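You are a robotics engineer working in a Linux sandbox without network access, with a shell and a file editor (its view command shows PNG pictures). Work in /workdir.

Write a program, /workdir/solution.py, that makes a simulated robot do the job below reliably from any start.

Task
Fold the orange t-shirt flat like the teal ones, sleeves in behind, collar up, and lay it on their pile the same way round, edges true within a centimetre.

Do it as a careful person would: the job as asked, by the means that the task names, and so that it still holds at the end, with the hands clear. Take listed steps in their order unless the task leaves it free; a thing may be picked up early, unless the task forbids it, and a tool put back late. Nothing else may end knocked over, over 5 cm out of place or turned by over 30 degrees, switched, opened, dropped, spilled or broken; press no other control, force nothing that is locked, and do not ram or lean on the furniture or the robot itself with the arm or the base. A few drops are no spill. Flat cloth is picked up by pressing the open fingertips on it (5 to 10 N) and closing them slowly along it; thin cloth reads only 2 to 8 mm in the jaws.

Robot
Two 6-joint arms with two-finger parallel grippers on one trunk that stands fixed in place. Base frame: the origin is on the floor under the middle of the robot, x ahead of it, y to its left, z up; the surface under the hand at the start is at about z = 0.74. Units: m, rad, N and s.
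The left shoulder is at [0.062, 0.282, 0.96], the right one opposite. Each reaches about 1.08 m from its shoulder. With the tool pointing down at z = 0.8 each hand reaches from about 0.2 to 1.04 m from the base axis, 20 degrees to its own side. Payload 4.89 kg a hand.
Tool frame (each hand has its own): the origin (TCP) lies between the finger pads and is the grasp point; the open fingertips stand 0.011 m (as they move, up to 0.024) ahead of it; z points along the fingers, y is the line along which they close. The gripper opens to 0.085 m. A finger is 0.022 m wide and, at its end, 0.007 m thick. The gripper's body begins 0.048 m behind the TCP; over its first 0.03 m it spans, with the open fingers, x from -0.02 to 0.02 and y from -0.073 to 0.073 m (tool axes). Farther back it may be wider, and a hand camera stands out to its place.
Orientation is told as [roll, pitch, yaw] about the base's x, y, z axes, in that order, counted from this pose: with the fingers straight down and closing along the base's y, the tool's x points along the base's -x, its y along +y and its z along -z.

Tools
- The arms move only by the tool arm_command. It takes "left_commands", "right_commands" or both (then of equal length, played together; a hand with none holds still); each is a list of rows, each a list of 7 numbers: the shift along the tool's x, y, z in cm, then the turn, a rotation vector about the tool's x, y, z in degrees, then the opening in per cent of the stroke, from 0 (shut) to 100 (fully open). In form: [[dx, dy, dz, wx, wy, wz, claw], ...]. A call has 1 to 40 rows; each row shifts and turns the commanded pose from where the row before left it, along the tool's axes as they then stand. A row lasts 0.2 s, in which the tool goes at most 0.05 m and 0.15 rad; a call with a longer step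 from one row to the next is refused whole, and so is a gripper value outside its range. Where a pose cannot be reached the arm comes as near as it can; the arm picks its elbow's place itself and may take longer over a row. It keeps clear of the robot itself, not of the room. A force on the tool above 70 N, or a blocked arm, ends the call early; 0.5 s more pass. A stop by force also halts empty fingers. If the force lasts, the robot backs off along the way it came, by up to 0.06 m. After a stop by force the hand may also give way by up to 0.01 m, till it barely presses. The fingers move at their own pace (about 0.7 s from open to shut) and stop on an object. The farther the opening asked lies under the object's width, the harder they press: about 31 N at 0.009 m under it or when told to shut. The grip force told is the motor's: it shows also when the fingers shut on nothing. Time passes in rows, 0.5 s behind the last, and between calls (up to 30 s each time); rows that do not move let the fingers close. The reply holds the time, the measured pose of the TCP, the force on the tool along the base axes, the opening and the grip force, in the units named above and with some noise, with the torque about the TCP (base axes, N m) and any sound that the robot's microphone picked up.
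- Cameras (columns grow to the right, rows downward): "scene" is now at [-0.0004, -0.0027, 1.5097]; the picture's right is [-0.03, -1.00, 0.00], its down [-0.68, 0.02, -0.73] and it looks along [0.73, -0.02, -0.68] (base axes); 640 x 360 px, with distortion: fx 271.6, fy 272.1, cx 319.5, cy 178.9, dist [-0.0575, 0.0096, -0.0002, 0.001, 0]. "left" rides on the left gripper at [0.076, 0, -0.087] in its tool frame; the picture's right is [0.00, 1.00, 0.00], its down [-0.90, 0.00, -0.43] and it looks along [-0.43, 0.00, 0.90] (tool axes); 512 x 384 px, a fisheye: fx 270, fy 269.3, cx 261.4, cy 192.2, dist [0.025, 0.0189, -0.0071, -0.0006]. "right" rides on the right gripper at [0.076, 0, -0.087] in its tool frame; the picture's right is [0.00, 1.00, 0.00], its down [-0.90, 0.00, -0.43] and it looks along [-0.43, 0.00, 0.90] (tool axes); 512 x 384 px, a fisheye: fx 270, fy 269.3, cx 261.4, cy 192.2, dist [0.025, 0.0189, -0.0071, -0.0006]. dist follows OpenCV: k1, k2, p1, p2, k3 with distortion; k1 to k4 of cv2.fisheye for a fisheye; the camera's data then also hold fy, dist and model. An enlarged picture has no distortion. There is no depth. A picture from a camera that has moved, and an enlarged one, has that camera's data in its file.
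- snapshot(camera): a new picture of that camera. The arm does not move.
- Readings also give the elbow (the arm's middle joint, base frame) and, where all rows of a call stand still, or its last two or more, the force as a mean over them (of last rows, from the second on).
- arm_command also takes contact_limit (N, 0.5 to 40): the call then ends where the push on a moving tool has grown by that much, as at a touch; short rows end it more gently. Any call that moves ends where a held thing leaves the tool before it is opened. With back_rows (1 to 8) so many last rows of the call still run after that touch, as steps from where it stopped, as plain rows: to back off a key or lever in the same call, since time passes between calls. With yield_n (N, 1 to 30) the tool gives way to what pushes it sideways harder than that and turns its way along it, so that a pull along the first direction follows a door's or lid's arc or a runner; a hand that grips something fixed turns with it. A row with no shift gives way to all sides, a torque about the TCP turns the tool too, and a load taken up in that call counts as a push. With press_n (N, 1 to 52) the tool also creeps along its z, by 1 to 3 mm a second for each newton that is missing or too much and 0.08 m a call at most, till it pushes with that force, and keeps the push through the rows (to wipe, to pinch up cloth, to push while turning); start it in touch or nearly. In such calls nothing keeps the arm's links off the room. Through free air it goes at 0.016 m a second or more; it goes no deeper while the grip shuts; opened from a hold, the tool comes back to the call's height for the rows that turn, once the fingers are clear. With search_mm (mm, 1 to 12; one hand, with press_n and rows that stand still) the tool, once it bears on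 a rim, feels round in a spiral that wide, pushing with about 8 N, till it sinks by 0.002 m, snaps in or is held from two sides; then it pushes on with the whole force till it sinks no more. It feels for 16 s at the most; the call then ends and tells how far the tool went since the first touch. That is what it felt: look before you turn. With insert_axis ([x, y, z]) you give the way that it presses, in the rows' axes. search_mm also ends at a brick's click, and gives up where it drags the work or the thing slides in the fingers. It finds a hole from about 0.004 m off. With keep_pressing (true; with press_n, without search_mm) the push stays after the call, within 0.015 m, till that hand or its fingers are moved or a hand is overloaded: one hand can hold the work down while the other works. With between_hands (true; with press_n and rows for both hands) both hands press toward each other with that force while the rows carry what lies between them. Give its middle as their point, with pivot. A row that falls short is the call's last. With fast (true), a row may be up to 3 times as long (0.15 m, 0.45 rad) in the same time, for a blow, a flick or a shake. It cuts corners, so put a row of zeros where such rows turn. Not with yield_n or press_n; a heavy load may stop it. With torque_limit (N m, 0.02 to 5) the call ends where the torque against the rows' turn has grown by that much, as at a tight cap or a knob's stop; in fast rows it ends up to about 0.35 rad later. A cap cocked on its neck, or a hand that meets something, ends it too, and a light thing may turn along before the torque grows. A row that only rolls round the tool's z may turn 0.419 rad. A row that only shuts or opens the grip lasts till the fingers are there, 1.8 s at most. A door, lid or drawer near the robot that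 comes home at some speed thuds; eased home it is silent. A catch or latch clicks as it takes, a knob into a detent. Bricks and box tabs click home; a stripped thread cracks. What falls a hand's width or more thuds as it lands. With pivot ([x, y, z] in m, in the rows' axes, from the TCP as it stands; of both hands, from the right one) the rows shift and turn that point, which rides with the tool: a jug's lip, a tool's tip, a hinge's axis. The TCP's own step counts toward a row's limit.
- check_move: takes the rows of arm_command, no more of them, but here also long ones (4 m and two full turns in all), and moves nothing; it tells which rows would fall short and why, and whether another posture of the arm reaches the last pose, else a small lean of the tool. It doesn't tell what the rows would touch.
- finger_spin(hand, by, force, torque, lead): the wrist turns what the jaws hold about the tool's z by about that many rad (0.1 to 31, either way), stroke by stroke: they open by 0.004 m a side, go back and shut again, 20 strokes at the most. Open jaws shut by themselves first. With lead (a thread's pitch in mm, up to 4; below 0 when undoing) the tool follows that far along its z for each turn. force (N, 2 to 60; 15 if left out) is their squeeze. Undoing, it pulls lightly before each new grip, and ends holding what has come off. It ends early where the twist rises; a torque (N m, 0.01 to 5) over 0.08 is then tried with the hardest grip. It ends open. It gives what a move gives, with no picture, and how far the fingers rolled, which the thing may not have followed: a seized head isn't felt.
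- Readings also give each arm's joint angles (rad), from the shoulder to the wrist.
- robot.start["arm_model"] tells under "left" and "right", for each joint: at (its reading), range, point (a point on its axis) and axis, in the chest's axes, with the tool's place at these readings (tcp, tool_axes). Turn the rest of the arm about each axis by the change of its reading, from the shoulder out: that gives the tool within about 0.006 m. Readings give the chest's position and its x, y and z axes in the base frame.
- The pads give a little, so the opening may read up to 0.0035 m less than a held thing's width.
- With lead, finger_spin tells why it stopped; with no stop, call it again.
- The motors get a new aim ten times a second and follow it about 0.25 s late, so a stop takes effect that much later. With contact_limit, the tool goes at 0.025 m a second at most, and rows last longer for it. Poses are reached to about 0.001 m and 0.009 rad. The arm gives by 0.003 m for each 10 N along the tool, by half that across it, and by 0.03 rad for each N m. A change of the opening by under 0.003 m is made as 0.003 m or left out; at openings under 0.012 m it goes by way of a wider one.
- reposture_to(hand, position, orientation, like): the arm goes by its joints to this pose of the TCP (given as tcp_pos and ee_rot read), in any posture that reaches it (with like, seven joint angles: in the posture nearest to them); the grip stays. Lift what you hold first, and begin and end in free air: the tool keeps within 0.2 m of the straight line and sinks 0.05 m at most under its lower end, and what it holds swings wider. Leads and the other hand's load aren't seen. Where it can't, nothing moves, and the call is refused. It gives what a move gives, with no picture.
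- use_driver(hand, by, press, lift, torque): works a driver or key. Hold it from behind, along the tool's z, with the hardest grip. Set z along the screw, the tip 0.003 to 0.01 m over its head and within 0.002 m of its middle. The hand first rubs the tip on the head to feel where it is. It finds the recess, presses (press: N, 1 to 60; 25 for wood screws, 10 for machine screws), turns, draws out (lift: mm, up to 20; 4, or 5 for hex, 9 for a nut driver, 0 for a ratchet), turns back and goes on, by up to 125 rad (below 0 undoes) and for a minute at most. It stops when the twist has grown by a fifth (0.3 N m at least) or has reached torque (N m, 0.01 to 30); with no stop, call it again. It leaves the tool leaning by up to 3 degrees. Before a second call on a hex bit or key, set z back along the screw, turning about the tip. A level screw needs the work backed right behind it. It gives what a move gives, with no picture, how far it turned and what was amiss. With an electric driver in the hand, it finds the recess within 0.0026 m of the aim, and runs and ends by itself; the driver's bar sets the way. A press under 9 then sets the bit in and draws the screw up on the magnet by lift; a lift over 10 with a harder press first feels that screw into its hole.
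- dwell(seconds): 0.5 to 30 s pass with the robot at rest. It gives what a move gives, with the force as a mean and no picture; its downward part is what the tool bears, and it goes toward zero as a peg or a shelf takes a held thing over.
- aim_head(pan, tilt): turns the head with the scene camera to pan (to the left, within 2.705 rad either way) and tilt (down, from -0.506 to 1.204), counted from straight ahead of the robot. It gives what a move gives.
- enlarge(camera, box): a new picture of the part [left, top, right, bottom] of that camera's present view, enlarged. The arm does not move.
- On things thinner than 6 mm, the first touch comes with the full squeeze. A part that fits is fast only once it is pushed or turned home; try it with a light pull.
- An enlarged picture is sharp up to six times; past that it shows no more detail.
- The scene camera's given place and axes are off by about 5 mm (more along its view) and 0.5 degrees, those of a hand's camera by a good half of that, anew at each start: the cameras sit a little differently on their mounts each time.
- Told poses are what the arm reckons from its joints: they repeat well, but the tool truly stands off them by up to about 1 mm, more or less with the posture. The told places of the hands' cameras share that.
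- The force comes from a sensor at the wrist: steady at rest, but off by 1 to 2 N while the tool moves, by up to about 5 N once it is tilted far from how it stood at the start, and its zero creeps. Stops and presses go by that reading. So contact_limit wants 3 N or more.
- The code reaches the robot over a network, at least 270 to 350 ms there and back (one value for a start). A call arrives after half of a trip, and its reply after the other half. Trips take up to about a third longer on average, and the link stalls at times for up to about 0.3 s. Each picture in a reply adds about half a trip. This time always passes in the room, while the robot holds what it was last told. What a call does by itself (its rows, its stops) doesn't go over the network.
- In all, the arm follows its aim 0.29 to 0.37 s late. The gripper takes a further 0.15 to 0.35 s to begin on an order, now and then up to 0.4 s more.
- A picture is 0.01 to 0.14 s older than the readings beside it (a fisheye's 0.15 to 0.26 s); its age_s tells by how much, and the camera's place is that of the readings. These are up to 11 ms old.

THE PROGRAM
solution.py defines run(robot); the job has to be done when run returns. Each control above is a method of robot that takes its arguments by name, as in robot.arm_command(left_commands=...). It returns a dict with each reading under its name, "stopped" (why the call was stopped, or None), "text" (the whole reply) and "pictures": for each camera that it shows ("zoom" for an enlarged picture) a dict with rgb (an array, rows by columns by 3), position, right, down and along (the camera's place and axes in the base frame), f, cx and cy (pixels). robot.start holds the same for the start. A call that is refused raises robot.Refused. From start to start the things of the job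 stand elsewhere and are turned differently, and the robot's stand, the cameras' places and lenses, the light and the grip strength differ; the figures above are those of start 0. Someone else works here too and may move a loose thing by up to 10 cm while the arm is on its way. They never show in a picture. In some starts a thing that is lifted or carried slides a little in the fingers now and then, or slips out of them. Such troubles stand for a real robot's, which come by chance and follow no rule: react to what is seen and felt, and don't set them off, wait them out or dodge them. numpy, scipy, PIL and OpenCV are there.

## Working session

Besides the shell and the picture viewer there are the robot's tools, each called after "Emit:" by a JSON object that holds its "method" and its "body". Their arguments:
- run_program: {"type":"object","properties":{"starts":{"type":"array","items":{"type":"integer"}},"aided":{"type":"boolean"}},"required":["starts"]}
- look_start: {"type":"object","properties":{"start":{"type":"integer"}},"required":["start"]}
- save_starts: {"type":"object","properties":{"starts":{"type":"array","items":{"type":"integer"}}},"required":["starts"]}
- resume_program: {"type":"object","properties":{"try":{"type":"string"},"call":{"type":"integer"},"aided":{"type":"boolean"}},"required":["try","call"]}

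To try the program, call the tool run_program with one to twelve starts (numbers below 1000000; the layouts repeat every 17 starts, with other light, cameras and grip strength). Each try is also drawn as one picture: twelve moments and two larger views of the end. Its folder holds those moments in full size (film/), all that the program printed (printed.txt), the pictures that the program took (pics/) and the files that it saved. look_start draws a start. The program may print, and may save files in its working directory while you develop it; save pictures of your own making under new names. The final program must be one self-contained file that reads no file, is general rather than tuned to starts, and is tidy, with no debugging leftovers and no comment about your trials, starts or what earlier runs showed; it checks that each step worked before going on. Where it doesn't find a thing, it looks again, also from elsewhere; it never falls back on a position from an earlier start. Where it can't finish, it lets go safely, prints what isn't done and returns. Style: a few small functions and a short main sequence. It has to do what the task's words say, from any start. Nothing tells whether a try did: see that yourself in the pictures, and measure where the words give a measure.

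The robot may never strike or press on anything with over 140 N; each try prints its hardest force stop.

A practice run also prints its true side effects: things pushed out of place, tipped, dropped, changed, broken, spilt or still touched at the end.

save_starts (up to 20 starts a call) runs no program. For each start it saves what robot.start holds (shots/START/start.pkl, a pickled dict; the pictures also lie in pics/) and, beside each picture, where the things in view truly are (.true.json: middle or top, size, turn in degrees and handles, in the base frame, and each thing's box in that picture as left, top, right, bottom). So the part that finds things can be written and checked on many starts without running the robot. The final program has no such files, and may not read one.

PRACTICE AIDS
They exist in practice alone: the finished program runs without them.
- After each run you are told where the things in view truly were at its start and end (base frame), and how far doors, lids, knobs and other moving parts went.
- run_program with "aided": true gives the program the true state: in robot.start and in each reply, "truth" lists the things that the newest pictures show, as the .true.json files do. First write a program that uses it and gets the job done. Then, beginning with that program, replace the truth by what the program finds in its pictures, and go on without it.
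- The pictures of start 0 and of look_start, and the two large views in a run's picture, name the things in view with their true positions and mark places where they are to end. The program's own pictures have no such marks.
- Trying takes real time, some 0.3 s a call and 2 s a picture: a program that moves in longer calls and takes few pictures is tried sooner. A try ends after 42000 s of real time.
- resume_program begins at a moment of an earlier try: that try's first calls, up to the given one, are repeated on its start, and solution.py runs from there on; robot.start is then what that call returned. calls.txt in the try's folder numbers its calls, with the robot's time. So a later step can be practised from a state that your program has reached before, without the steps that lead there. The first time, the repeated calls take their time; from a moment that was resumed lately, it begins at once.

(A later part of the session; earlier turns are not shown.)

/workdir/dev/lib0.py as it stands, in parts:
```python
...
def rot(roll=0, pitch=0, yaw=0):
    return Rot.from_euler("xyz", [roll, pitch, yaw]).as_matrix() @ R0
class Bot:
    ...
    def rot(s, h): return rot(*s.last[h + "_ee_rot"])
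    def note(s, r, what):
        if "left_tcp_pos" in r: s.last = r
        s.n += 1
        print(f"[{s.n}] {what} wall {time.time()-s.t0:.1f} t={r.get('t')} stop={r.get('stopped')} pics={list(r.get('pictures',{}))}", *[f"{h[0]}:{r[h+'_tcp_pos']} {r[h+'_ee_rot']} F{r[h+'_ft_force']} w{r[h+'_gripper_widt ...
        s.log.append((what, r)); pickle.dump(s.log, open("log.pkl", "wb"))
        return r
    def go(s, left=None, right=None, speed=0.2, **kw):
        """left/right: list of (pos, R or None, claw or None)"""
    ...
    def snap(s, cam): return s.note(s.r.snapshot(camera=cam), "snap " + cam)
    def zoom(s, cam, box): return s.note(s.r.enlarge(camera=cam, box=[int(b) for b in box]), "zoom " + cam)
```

Emit:
{"method": "run_program", "body": {"starts": [0], "aided": true}}

```text
start 0: the program ran to its end; ended at 19 s after 11 calls; force stops 0; side effects: paw tee is still touched; picture: runs/002_start0/film.png
truly, at the start (base frame, m): orange t-shirt middle [0.793, -0.017, 0.766], its own corners (two of the hem, then the upper outer ends) [[0.812, -0.019, 0.741], [0.767, 0.03, 0.741], [0.738, 0.061, 0.745], [0.873, -0.075, 0.741]], the middle of its top edge [0.769, 0.096, 0.741], 24% lying open; folded teal t-shirt middle [0.834, -0.398, 0.771], turned -72.0 degrees; folded teal t-shirt middle [0.832, -0.391, 0.75], turned -75.0 degrees
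truly, at the end (base frame, m): orange t-shirt middle [0.79, -0.018, 0.925], its own corners (two of the hem, then the upper outer ends) [[0.796, -0.046, 0.79], [0.788, -0.008, 0.775], [0.766, -0.001, 0.811], [0.863, -0.022, 0.878]], the middle of its top edge [0.763, 0.017, 0.909], 15% lying open; folded teal t-shirt middle [0.834, -0.398, 0.771], turned -72.0 degrees; folded teal t-shirt middle [0.832, -0.391, 0.75], turned -75.0 degrees
', 'left_joint angles', 'left_elbow', 'left hand out of reach, approached as far as the arm can', 'right_tcp_pos', 'right_ee_rot', 'right_ft_force', 'right_wrist_torque', 'right_gripper_width', 'right_gripper_force', 'right_joint angles', 'right_elbow', "left joints allow a turn about the tool's z of", "right joints allow a turn about the tool's z of", 'chest position', 'chest axes', 'head pan, tilt', 'truth', 'pictures'])
[2] snap left wall 5.7 t=None stop=None pics=['left']
taken
[3] snap right wall 7.2 t=None stop=None pics=['right']
[4] zoom left wall 8.7 t=None stop=None pics=['zoom']
1.68 times; it has an f, cx and cy of its own {'position': array([0.7403, 0.0873, 1.1041]), 'right': array([-4.0e-04,  1.0e+00, -1.6e-03]), 'down': array([9.908e-01, 6.000e-04, 1.355e-01]), 'along': array([ 0.1355, -0.0016, -0.9908]), 'f': 454.2, 'cx': 259.0, 'cy': 328.4, 'age_s': 0.164} (512, 512, 3)
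[5] zoom right wall 10.2 t=None stop=None pics=['zoom']
[6] go6 wall 14.2 t=7.3 stop=None pics=[] l:[0.7912, -0.0153, 0.8586] [0.0, 0.002, 0.005] F[-0.6, 0.4, 0.8] w0.0424 r:[0.5996, -0.4504, 1.0492] [0.0, -0.002, -0.002] F[-0.2, 0.3, 0.2] w0.0851
[7] go4 wall 27.6 t=9.0 stop=None pics=[] l:[0.7897, -0.0171, 0.7868] [0.0, 0.0, -0.003] F[0.0, -0.6, 0.9] w0.0424 r:[0.6005, -0.4499, 1.0497] [0.0, -0.003, -0.002] F[-0.7, 0.0, -0.1] w0.0851
[8] go1 wall 169.4 t=14.9 stop=None pics=[] l:[0.7895, -0.0174, 0.7863] [0.003, 0.0, -0.003] F[-0.3, 0.0, 2.3] w0.0047 r:[0.6006, -0.45, 1.0496] [0.0, -0.002, -0.002] F[-0.4, -0.1, 0.1] w0.0851
[9] go12 wall 221.9 t=18.3 stop=None pics=[] l:[0.7861, -0.0166, 1.0747] [-0.002, -0.005, -0.003] F[0.3, -0.8, -0.2] w0.0044 r:[0.6006, -0.45, 1.0496] [0.0, -0.002, -0.002] F[0.0, 0.0, -0.3] w0.0851
[10] snap scene wall 226.5 t=None stop=None pics=['scene']
[{'name': 'orange t-shirt', 'centre': [0.79, -0.019, 0.925], 'corners': [[0.747, -0.104, 0.814], [0.868, -0.048, 0.88], [0.87, 0.026, 0.947], [0.699, 0.042, 0.897]], 'top_z': 1.062, 'own_corners': [[0.796, -0.047, 0.79], [0.787, -0.009, 0.775], [0.766, -0.003, 0.811], [0.862, -0.021, 0.878]], 'lies_open': 0.15, 'neck': [0.762, 0.016, 0.909]}, {'name': 'folded teal t-shirt', 'centre': [0.834, -0.398, 0.771], 'size': [0.189, 0.229, 0.021], 'yaw': -72.0, 'tilt': 0, 'foot_top_z': [0.761, 0.782]}, {'name': 'folded teal t-shirt', 'centre': [0.832, -0.391, 0.75], 'size': [0.189, 0.229, 0.021], 'yaw': -75.0, 'tilt': 0, 'foot_top_z': [0.738, 0.762]}]
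[11] zoom scene wall 233.7 t=None stop=None pics=['zoom']
```

```bash
cd /workdir; ls -R runs/002_start0; cat runs/002_start0/calls.txt; head -c 5000 runs/002_start0/printed.txt
```

```text
runs/002_start0:
calls.txt
film
film.png
log.pkl
pics
printed.txt
solution.py

runs/002_start0/film:
00_0s.png
01_0s.png
02_7s.png
03_7s.png
04_7s.png
05_15s.png
06_15s.png
07_19s.png
08_19s.png
09_19s.png
10_19s.png
11_19s.png

runs/002_start0/pics:
000_left.json
000_left.png
000_right.json
000_right.png
000_scene.json
000_scene.png
002_left.json
002_left.png
003_right.json
003_right.png
004_zoom.json
004_zoom.png
005_zoom.json
005_zoom.png
012_scene.json
012_scene.png
013_zoom.json
013_zoom.png
1 2.3 s arm_command
2 2.6 s snapshot
3 3.1 s snapshot
4 3.6 s enlarge
5 4.1 s enlarge
6 7.3 s arm_command
7 9.0 s arm_command
8 14.9 s arm_command
9 18.3 s arm_command
10 18.6 s snapshot
11 19.1 s enlarge
[{'name': 'orange t-shirt', 'centre': [0.793, -0.017, 0.766], 'corners': [[0.748, -0.106, 0.771], [0.91, -0.085, 0.747], [0.804, 0.098, 0.748], [0.677, -0.005, 0.745]], 'top_z': 0.813, 'own_corners': [[0.812, -0.019, 0.741], [0.767, 0.03, 0.741], [0.738, 0.061, 0.745], [0.873, -0.075, 0.741]], 'lies_open': 0.24, 'neck': [0.769, 0.096, 0.741]}, {'name': 'folded teal t-shirt', 'centre': [0.834, -0.398, 0.771], 'size': [0.189, 0.229, 0.021], 'yaw': -72.0, 'tilt': 0, 'foot_top_z': [0.761, 0.782]}, {'name': 'folded teal t-shirt', 'centre': [0.832, -0.391, 0.75], 'size': [0.189, 0.229, 0.021], 'yaw': -75.0, 'tilt': 0, 'foot_top_z': [0.738, 0.762]}]
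[1] go9 wall 3.8 t=2.3 stop=None pics=[] l:[0.7865, 0.0877, 0.9995] [-0.002, 0.307, -0.001] F[0.4, 0.2, 0.7] w0.0851 r:[0.7914, -0.3739, 1.0011] [0.0, 0.344, 0.0] F[0.1, 0.5, -0.3] w0.0851
t: 2.3
left_tcp_pos: [0.7865, 0.0877, 0.9995]
left_ee_rot: [-0.002, 0.307, -0.001]
left_ft_force: [0.4, 0.2, 0.7]
left_wrist_torque: [-0.03, 0.02, 0.02]
left_gripper_width: 0.0851
left_gripper_force: 0.1
left_joint angles: [0.237, 1.185, 0.0, 0.021, 0.906, 1.497, 0.227]
left_elbow: [0.4411, 0.3198, 1.1199]
left hand out of reach, approached as far as the arm can: row 7 (row 7: joint 3 at its end (1 is at the shoulder); short by 0.025 m and 0.035 rad)
right_tcp_pos: [0.7914, -0.3739, 1.0011]
right_ee_rot: [0.0, 0.344, 0.0]
right_ft_force: [0.1, 0.5, -0.3]
right_wrist_torque: [-0.07, 0.04, 0.05]
right_gripper_width: 0.0851
right_gripper_force: 0.0
right_joint angles: [-0.11, 0.845, 0.0, 0.675, 1.178, 1.607, -0.103]
right_elbow: [0.377, -0.4479, 1.242]
left joints allow a turn about the tool's z of: [3.142, -2.793]
right joints allow a turn about the tool's z of: [3.142, -2.967]
chest position: [-0.0001, 0.0003, 0.96]
chest axes: [[1.0, 0.0, 0.0003], [0.0, 1.0, -0.0001], [-0.0003, 0.0001, 1.0]]
head pan, tilt: [-0.031, 0.747]
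dict_keys(['stopped', 'text', 't', 'left_tcp_pos', 'left_ee_rot', 'left_ft_force', 'left_wrist_torque', 'left_gripper_width', 'left_gripper_force', 'left_joint angles', 'left_elbow', 'left hand out of reach, approached as far as the arm can', 'right_tcp_pos', 'right_ee_rot', 'right_ft_force', 'right_wrist_torque', 'right_gripper_width', 'right_gripper_force', 'right_joint angles', 'right_elbow', "left joints allow a turn about the tool's z of", "right joints allow a turn about the tool's z of", 'chest position', 'chest axes', 'head pan, tilt', 'truth', 'pictures'])
[2] snap left wall 5.7 t=None stop=None pics=['left']
taken
[3] snap right wall 7.2 t=None stop=None pics=['right']
[4] zoom left wall 8.7 t=None stop=None pics=['zoom']
1.68 times; it has an f, cx and cy of its own {'position': array([0.7403, 0.0873, 1.1041]), 'right': array([-4.0e-04,  1.0e+00, -1.6e-03]), 'down': array([9.908e-01, 6.000e-04, 1.355e-01]), 'along': array([ 0.1355, -0.0016, -0.9908]), 'f': 454.2, 'cx': 259.0, 'cy': 328.4, 'age_s': 0.164} (512, 512, 3)
[5] zoom right wall 10.2 t=None stop=None pics=['zoom']
[6] go6 wall 14.2 t=7.3 stop=None pics=[] l:[0.7912, -0.0153, 0.8586] [0.0, 0.002, 0.005] F[-0.6, 0.4, 0.8] w0.0424 r:[0.5996, -0.4504, 1.0492] [0.0, -0.002, -0.002] F[-0.2, 0.3, 0.2] w0.0851
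[7] go4 wall 27.6 t=9.0 stop=None pics=[] l:[0.7897, -0.0171, 0.7868] [0.0, 0.0, -0.003] F[0.0, -0.6, 0.9] w0.0424 r:[0.6005, -0.4499, 1.0497] [0.0, -0.003, -0.002] F[-0.7, 0.0, -0.1] w0.0851
[8] go1 wall 169.4 t=14.9 stop=None pics=[] l:[0.7895, -0.0174, 0.7863] [0.003, 0.0, -0.003] F[-0.3, 0.0, 2.3] w0.0047 r:[0.6006, -0.45, 1.0496] [0.0, -0.002, -0.002] F[-0.4, -0.1, 0.1] w0.0851
[9] go12 wall 221.9 t=18.3 stop=None pics=[] l:[0.7861, -0.0166, 1.0747] [-0.002, -0.005, -0.003] F[0.3, -0.8, -0.2] w0.0044 r:[0.6006, -0.45, 1.0496] [0.0, -0.002, -0.002] F[0.0, 0.0, -0.3] w0.0851
[10] snap scene wall 226.5 t=None stop=None pics=['scene']
[{'name': 'orange t-shirt', 'centre': [0.79, -0.019, 0.925], 'corners': [[0.747, -0.104, 0.814], [0.868, -0.048, 0.88], [0.87, 0.026, 0.947], [0.699, 0.042, 0.897]], 'top_z': 1.062, 'own_corners': [[0.796, -0.047, 0.79], [0.787, -0.009, 0.775], [0.766, -0.003, 0.811], [0.862, -0.021, 0.878]], 'lies_open': 0.15, 'neck': [0.762, 0.016, 0.909]}, {'name': 'folded teal t-shirt', 'centre': [0.834, -0.398, 0.771], 'size': [0.189, 0.229, 0.021], 'yaw': -72.0, 'tilt': 0, 'foot_top_z': [0.761, 0.782]}, {'name': 'folded teal t-shirt', 'centre': [0.832, -0.391, 0.75], 'size': [0.189, 0.229, 0.021], 'yaw': -75.0, 'tilt': 0, 'foot_top_z': [0.738, 0.762]}]
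[11] zoom scene wall 233.7 t=None stop=None pics=['zoom']
```

View /workdir/runs/002_start0/film.png

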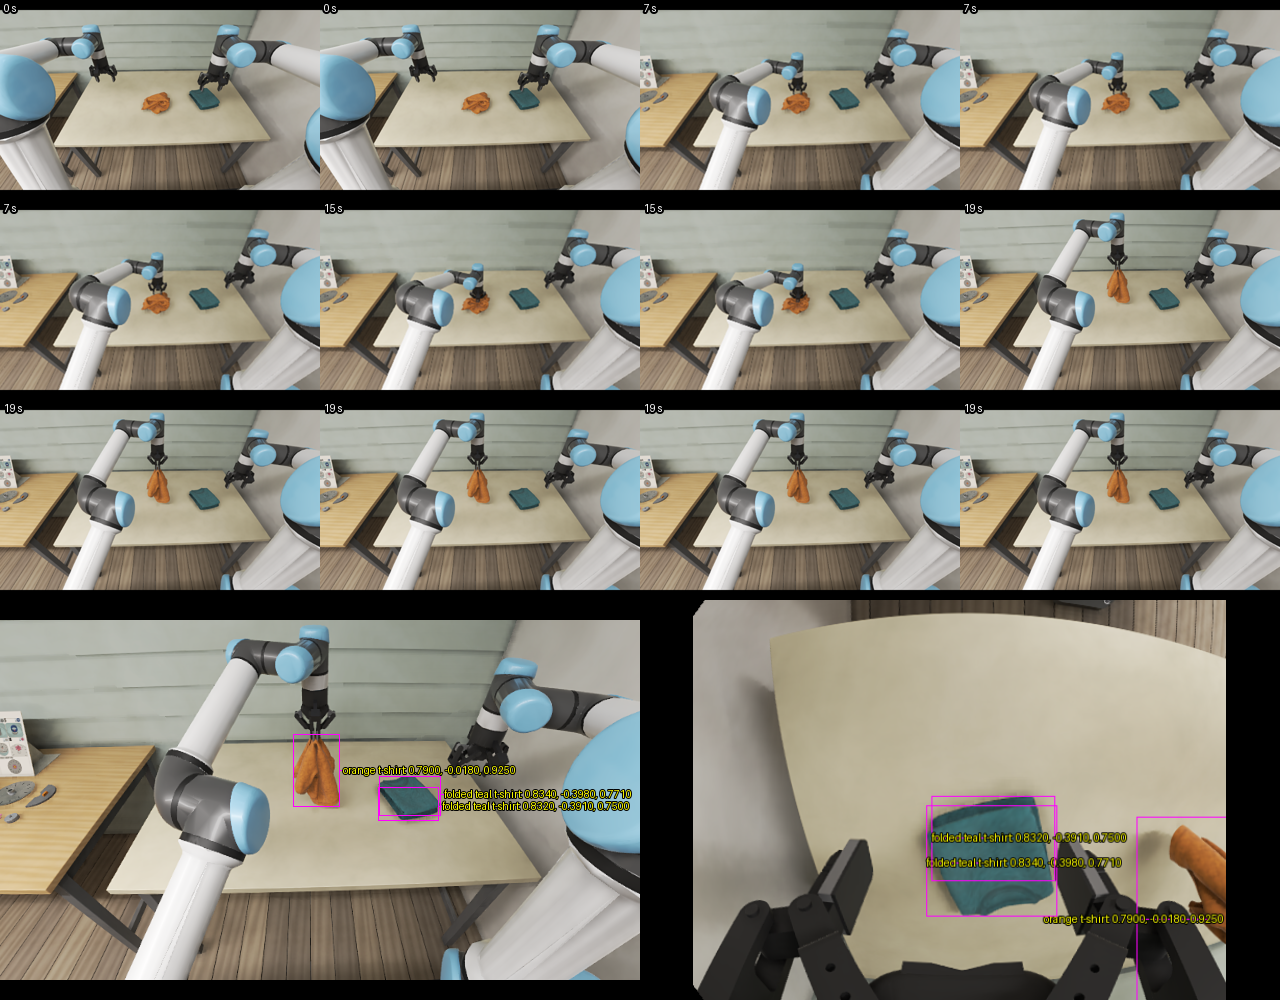

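View /workdir/runs/002_start0/pics/004_zoom.png

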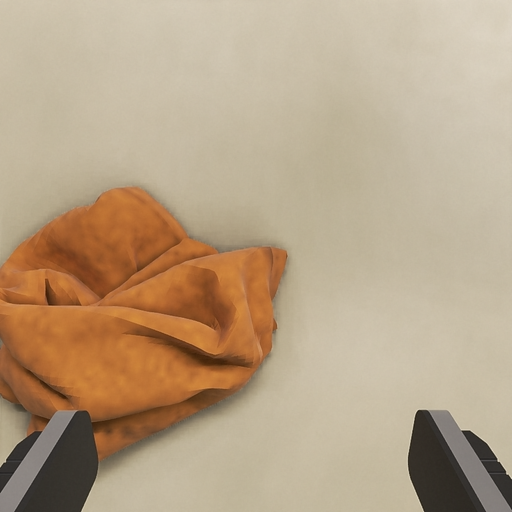

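View /workdir/runs/002_start0/pics/005_zoom.png

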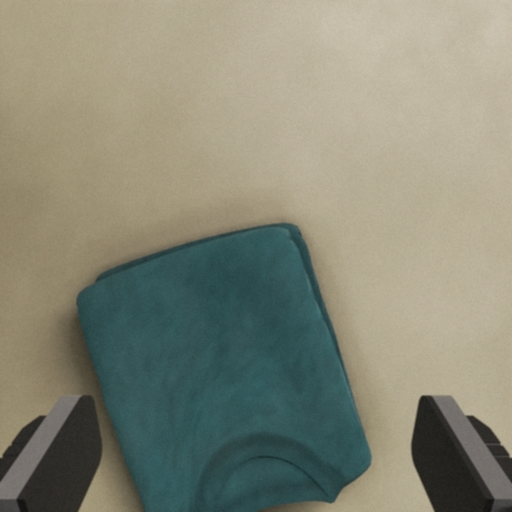

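View /workdir/runs/002_start0/pics/013_zoom.png

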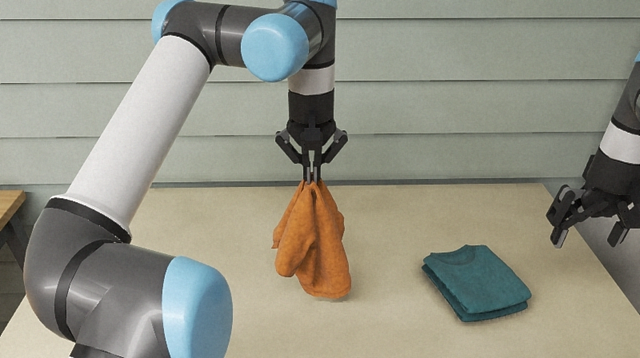

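View /workdir/runs/002_start0/pics/002_left.png

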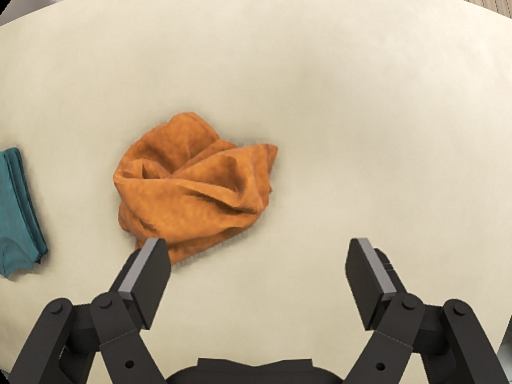

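```bash
which gcc g++ cc clang tcc rustc go as ld; python3 --version; pip list 2>/dev/null; lscpu | head -20; df -h /workdir
```

```text
Python 3.13.15
Filesystem      Size  Used Avail Use% Mounted on
/dev/vda        252G  1.4G   80G   2% /which: no gcc in (/usr/local/sbin:/usr/local/bin:/usr/sbin:/usr/bin:/sbin:/bin)
which: no g++ in (/usr/local/sbin:/usr/local/bin:/usr/sbin:/usr/bin:/sbin:/bin)
which: no cc in (/usr/local/sbin:/usr/local/bin:/usr/sbin:/usr/bin:/sbin:/bin)
which: no clang in (/usr/local/sbin:/usr/local/bin:/usr/sbin:/usr/bin:/sbin:/bin)
which: no tcc in (/usr/local/sbin:/usr/local/bin:/usr/sbin:/usr/bin:/sbin:/bin)
which: no rustc in (/usr/local/sbin:/usr/local/bin:/usr/sbin:/usr/bin:/sbin:/bin)
which: no go in (/usr/local/sbin:/usr/local/bin:/usr/sbin:/usr/bin:/sbin:/bin)
which: no as in (/usr/local/sbin:/usr/local/bin:/usr/sbin:/usr/bin:/sbin:/bin)
which: no ld in (/usr/local/sbin:/usr/local/bin:/usr/sbin:/usr/bin:/sbin:/bin)
bash: lscpu: command not found
```

```bash
cd /workdir; cat > dev/cam.py <<'EOF'
import numpy as np, cv2
def project(pic, P):
    d = np.asarray(P, float) - np.asarray(pic["position"])
    z = np.maximum(d @ np.asarray(pic["along"]), 1e-3)
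    x, y = d @ np.asarray(pic["right"]) / z, d @ np.asarray(pic["down"]) / z
    k = pic.get("dist"); r2 = x * x + y * y
    if k is not None and pic["model"] == "fisheye":
        r = np.sqrt(r2) + 1e-9; t = np.arctan(r)
        s = t * (1 + k[0] * t**2 + k[1] * t**4 + k[2] * t**6 + k[3] * t**8) / r
        x, y = x * s, y * s
    elif k is not None:
        s = 1 + k[0] * r2 + k[1] * r2**2 + k[4] * r2**3
        x, y = x * s + 2 * k[2] * x * y + k[3] * (r2 + 2 * x * x), y * s + k[2] * (r2 + 2 * y * y) + 2 * k[3] * x * y
    return np.stack([pic["f"] * x + pic["cx"], pic.get("fy", pic["f"]) * y + pic["cy"]], -1)
def ortho(pic, x0=0.3, x1=1.4, y0=-1.0, y1=1.0, res=0.004, z=0.74):
    xs = np.arange(x1, x0, -res); ys = np.arange(y1, y0, -res)
    X, Y = np.meshgrid(xs, ys, indexing="ij")
    uv = project(pic, np.stack([X, Y, np.full_like(X, z)], -1)).astype(np.float32)
    return cv2.remap(np.ascontiguousarray(pic["rgb"]), uv[..., 0], uv[..., 1], cv2.INTER_LINEAR)
EOF
cat > dev/v1.py <<'EOF'
import pickle, sys; sys.path.insert(0,'dev')
from cam import *
ims=[]
for i in range(18):
    p=pickle.load(open(f'shots/{i}/start.pkl','rb'))['pictures']['scene']
    o=ortho(p)
    for s in (1,-1): cv2.circle(o,(int((1-s*0.42)/0.004),int((1.4-0.06)/0.004)),int(0.92/0.004),(255,0,0),1)
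    for x in (0.5,1.0): cv2.line(o,(0,int((1.4-x)/0.004)),(500,int((1.4-x)/0.004)),(0,0,255),1)
    cv2.line(o,(250,0),(250,300),(0,0,255),1)
    cv2.putText(o,str(i),(5,20),0,0.7,(255,255,0),2)
    ims.append(o)
ims+=[ims[0]*0]*2
cv2.imwrite('dev/m0.png',np.vstack([np.hstack(ims[r*4:r*4+4]) for r in range(5)])[:,:,::-1])
EOF
python3 dev/v1.py
```

```text
(no output)
```

View /workdir/dev/m0.png

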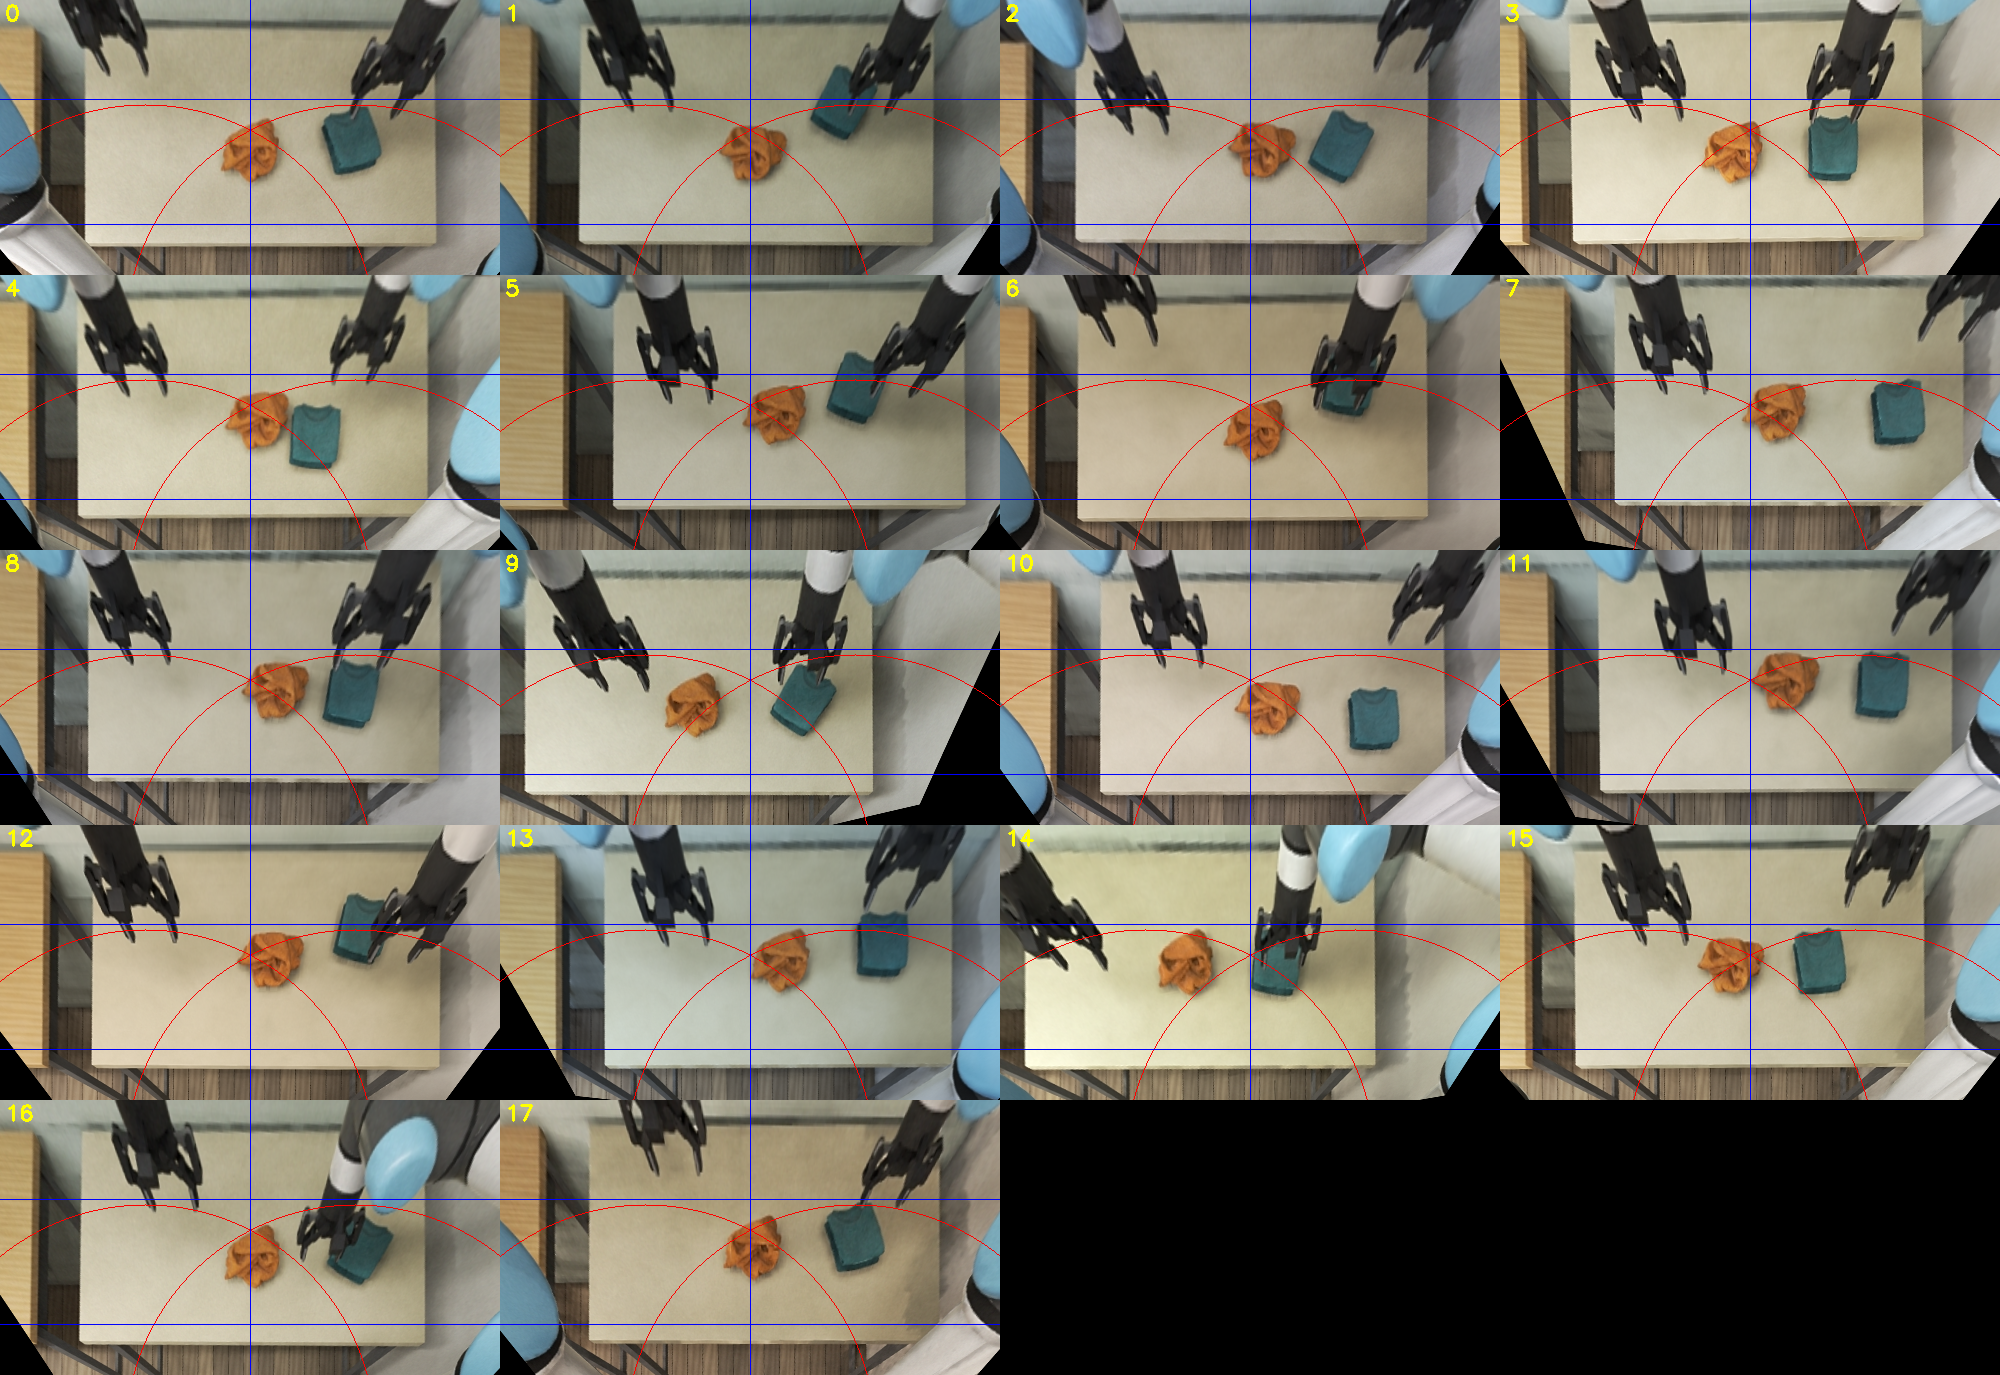

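```bash
cd /workdir; cat >> dev/lib0.py <<'EOF'

def project(pic, P):
    d = np.asarray(P, float) - np.asarray(pic["position"])
    z = np.maximum(d @ np.asarray(pic["along"]), 1e-3)
    x, y = d @ np.asarray(pic["right"]) / z, d @ np.asarray(pic["down"]) / z
    k = pic.get("dist"); r2 = x * x + y * y
    if k is not None and pic["model"] == "fisheye":
        r = np.sqrt(r2) + 1e-9; t = np.arctan(r)
        s = t * (1 + k[0] * t**2 + k[1] * t**4 + k[2] * t**6 + k[3] * t**8) / r
        x, y = x * s, y * s
    elif k is not None:
        s = 1 + k[0] * r2 + k[1] * r2**2 + k[4] * r2**3
        x, y = x * s + 2 * k[2] * x * y + k[3] * (r2 + 2 * x * x), y * s + k[2] * (r2 + 2 * y * y) + 2 * k[3] * x * y
    return np.stack([pic["f"] * x + pic["cx"], pic.get("fy", pic["f"]) * y + pic["cy"]], -1)
RES = 0.002; X1, Y1 = 1.2, 0.9
GX, GY = np.meshgrid(np.arange(X1, 0.35, -RES), np.arange(Y1, -0.75, -RES), indexing="ij")
def ortho(pic, z=0.745):
    uv = project(pic, np.stack([GX, GY, np.full_like(GX, z)], -1)).astype(np.float32)
    return cv2.remap(np.ascontiguousarray(pic["rgb"]), uv[..., 0], uv[..., 1], cv2.INTER_LINEAR)
def orange(rgb):
    f = cv2.GaussianBlur(rgb, (0, 0), 1).astype(np.float32) + 1
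    m = ((f[..., 0] > 1.38 * f[..., 1]) & (f[..., 0] > 2.2 * f[..., 2]) & (f[..., 0] > 40)).astype(np.uint8)
    m = cv2.morphologyEx(m, cv2.MORPH_CLOSE, np.ones((5, 5), np.uint8))
    n, lab, st, _ = cv2.connectedComponentsWithStats(m)
    return lab == 1 + np.argmax(st[1:, 4]) if n > 1 else m > 0
def pts(mask): return np.stack([GX[mask], GY[mask]], -1)
def unit(v): return np.asarray(v, float) / np.linalg.norm(v)
def stretch(h, p, R):
    s = 1 if h == "left" else -1
    W = np.asarray(p) - 0.242 * R[:, 2] - [0.06, 0.42 * s, 0.96]
    D = np.hypot(W[0], W[1]); a = np.arctan2(W[1], W[0]) + s * np.arcsin(0.134 / D)
    u, n = np.array([np.cos(a), np.sin(a), 0]), np.array([-np.sin(a), np.cos(a), 0])
    w1 = W - 0.1 * unit(np.cross(R[:, 2], n))
    return np.hypot(w1 @ u, w1[2]) / 0.817
def tool(yaw, tilt=0.):
    return rot(0, -tilt, yaw)
def reach_tool(h, p, yaw):
    for t in np.arange(0, 0.7, 0.05):
        for R in (tool(yaw, t), tool(yaw, -t)):
            if stretch(h, p, R) < 0.985: return R
    raise ValueError(f"out of reach {h} {p} {yaw}")
def wrap(a, c=0., period=np.pi): return (a - c + period / 2) % period - period / 2 + c
def tr(r):
    for t in r.get("truth") or []:
        if "orange" in t["name"]: print("   TRUTH", t["own_corners"], "neck", t["neck"], "open", t["lies_open"], "top", t["top_z"]); return t
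def scene(b, zoom=True):
    r = b.snap("scene"); tr(r)
    return r["pictures"]["scene"]
def pinch(b, grips, opening=45, press=7, n=6, z0=0.80):
    """grips: {hand: (xy, yaw)}"""
    Rs = {h: reach_tool(h, [*p, z0 + 0.03], yaw) for h, (p, yaw) in grips.items()}
    tip = lambda h, z: np.array([*grips[h][0], z]) - 0.02 * Rs[h][:, 2]
    b.go(**{h: [(tip(h, z0 + 0.03), Rs[h], opening), (tip(h, 0.752), Rs[h], opening)] for h in grips})
    b.go(**{h: [(tip(h, 0.725), Rs[h], opening)] for h in grips}, contact_limit=4, speed=0.03)
    r = b.note(b.r.arm_command(**{h + "_commands": [[0, 0, 0, 0, 0, 0, opening]] * 2 + [[0, 0, 0, 0, 0, 0, opening * (1 - (i + 1) / n)] for i in range(n)] for h in grips}, press_n=press), "close")
    print([l for l in r["text"].split("\n") if not l.startswith(("left_", "right_", "chest", "head", "left joints", "right joints"))][:6])
    for h in grips: b.claw[h] = 0
PARK = {"left": ([0.45, 0.6, 1.0], rot(), 100), "right": ([0.45, -0.55, 1.0], rot(), 100)}
EOF
cat > dev/e2.py <<'EOF'
def run(robot):
    b = Bot(robot)
    b.go(left=[PARK["left"]], right=[PARK["right"]], speed=0.25)
    b.note(robot.aim_head(pan=0.1, tilt=0.85), "head")
    P = pts(orange(ortho(scene(b))))
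    c = P.mean(0); d = unit([-0.2, 1]); tip = P[np.argmax(P @ d)]
    near = P[np.linalg.norm(P - tip, axis=1) < 0.04]; g = near.mean(0); a = g - tip
    print("tip", tip, g)
    pinch(b, {"left": (g, wrap(np.arctan2(a[1], a[0])))})
    b.go(left=[([*g, 0.9], None, 0), ([0.6, 0.0, 1.3], rot(0, 0, -0.5), 0)], speed=0.25)
    scene(b)
    b.zoom("scene", [220, 0, 480, 260])
    b.go(left=[([0.6, 0.05, 1.2], None, 0), ([0.6, 0.45, 0.85], None, 0)], speed=0.25)
    scene(b)
    b.zoom("scene", [180, 80, 440, 260])
EOF
cat dev/lib0.py dev/e2.py > solution.py
```

```text
(no output)
```

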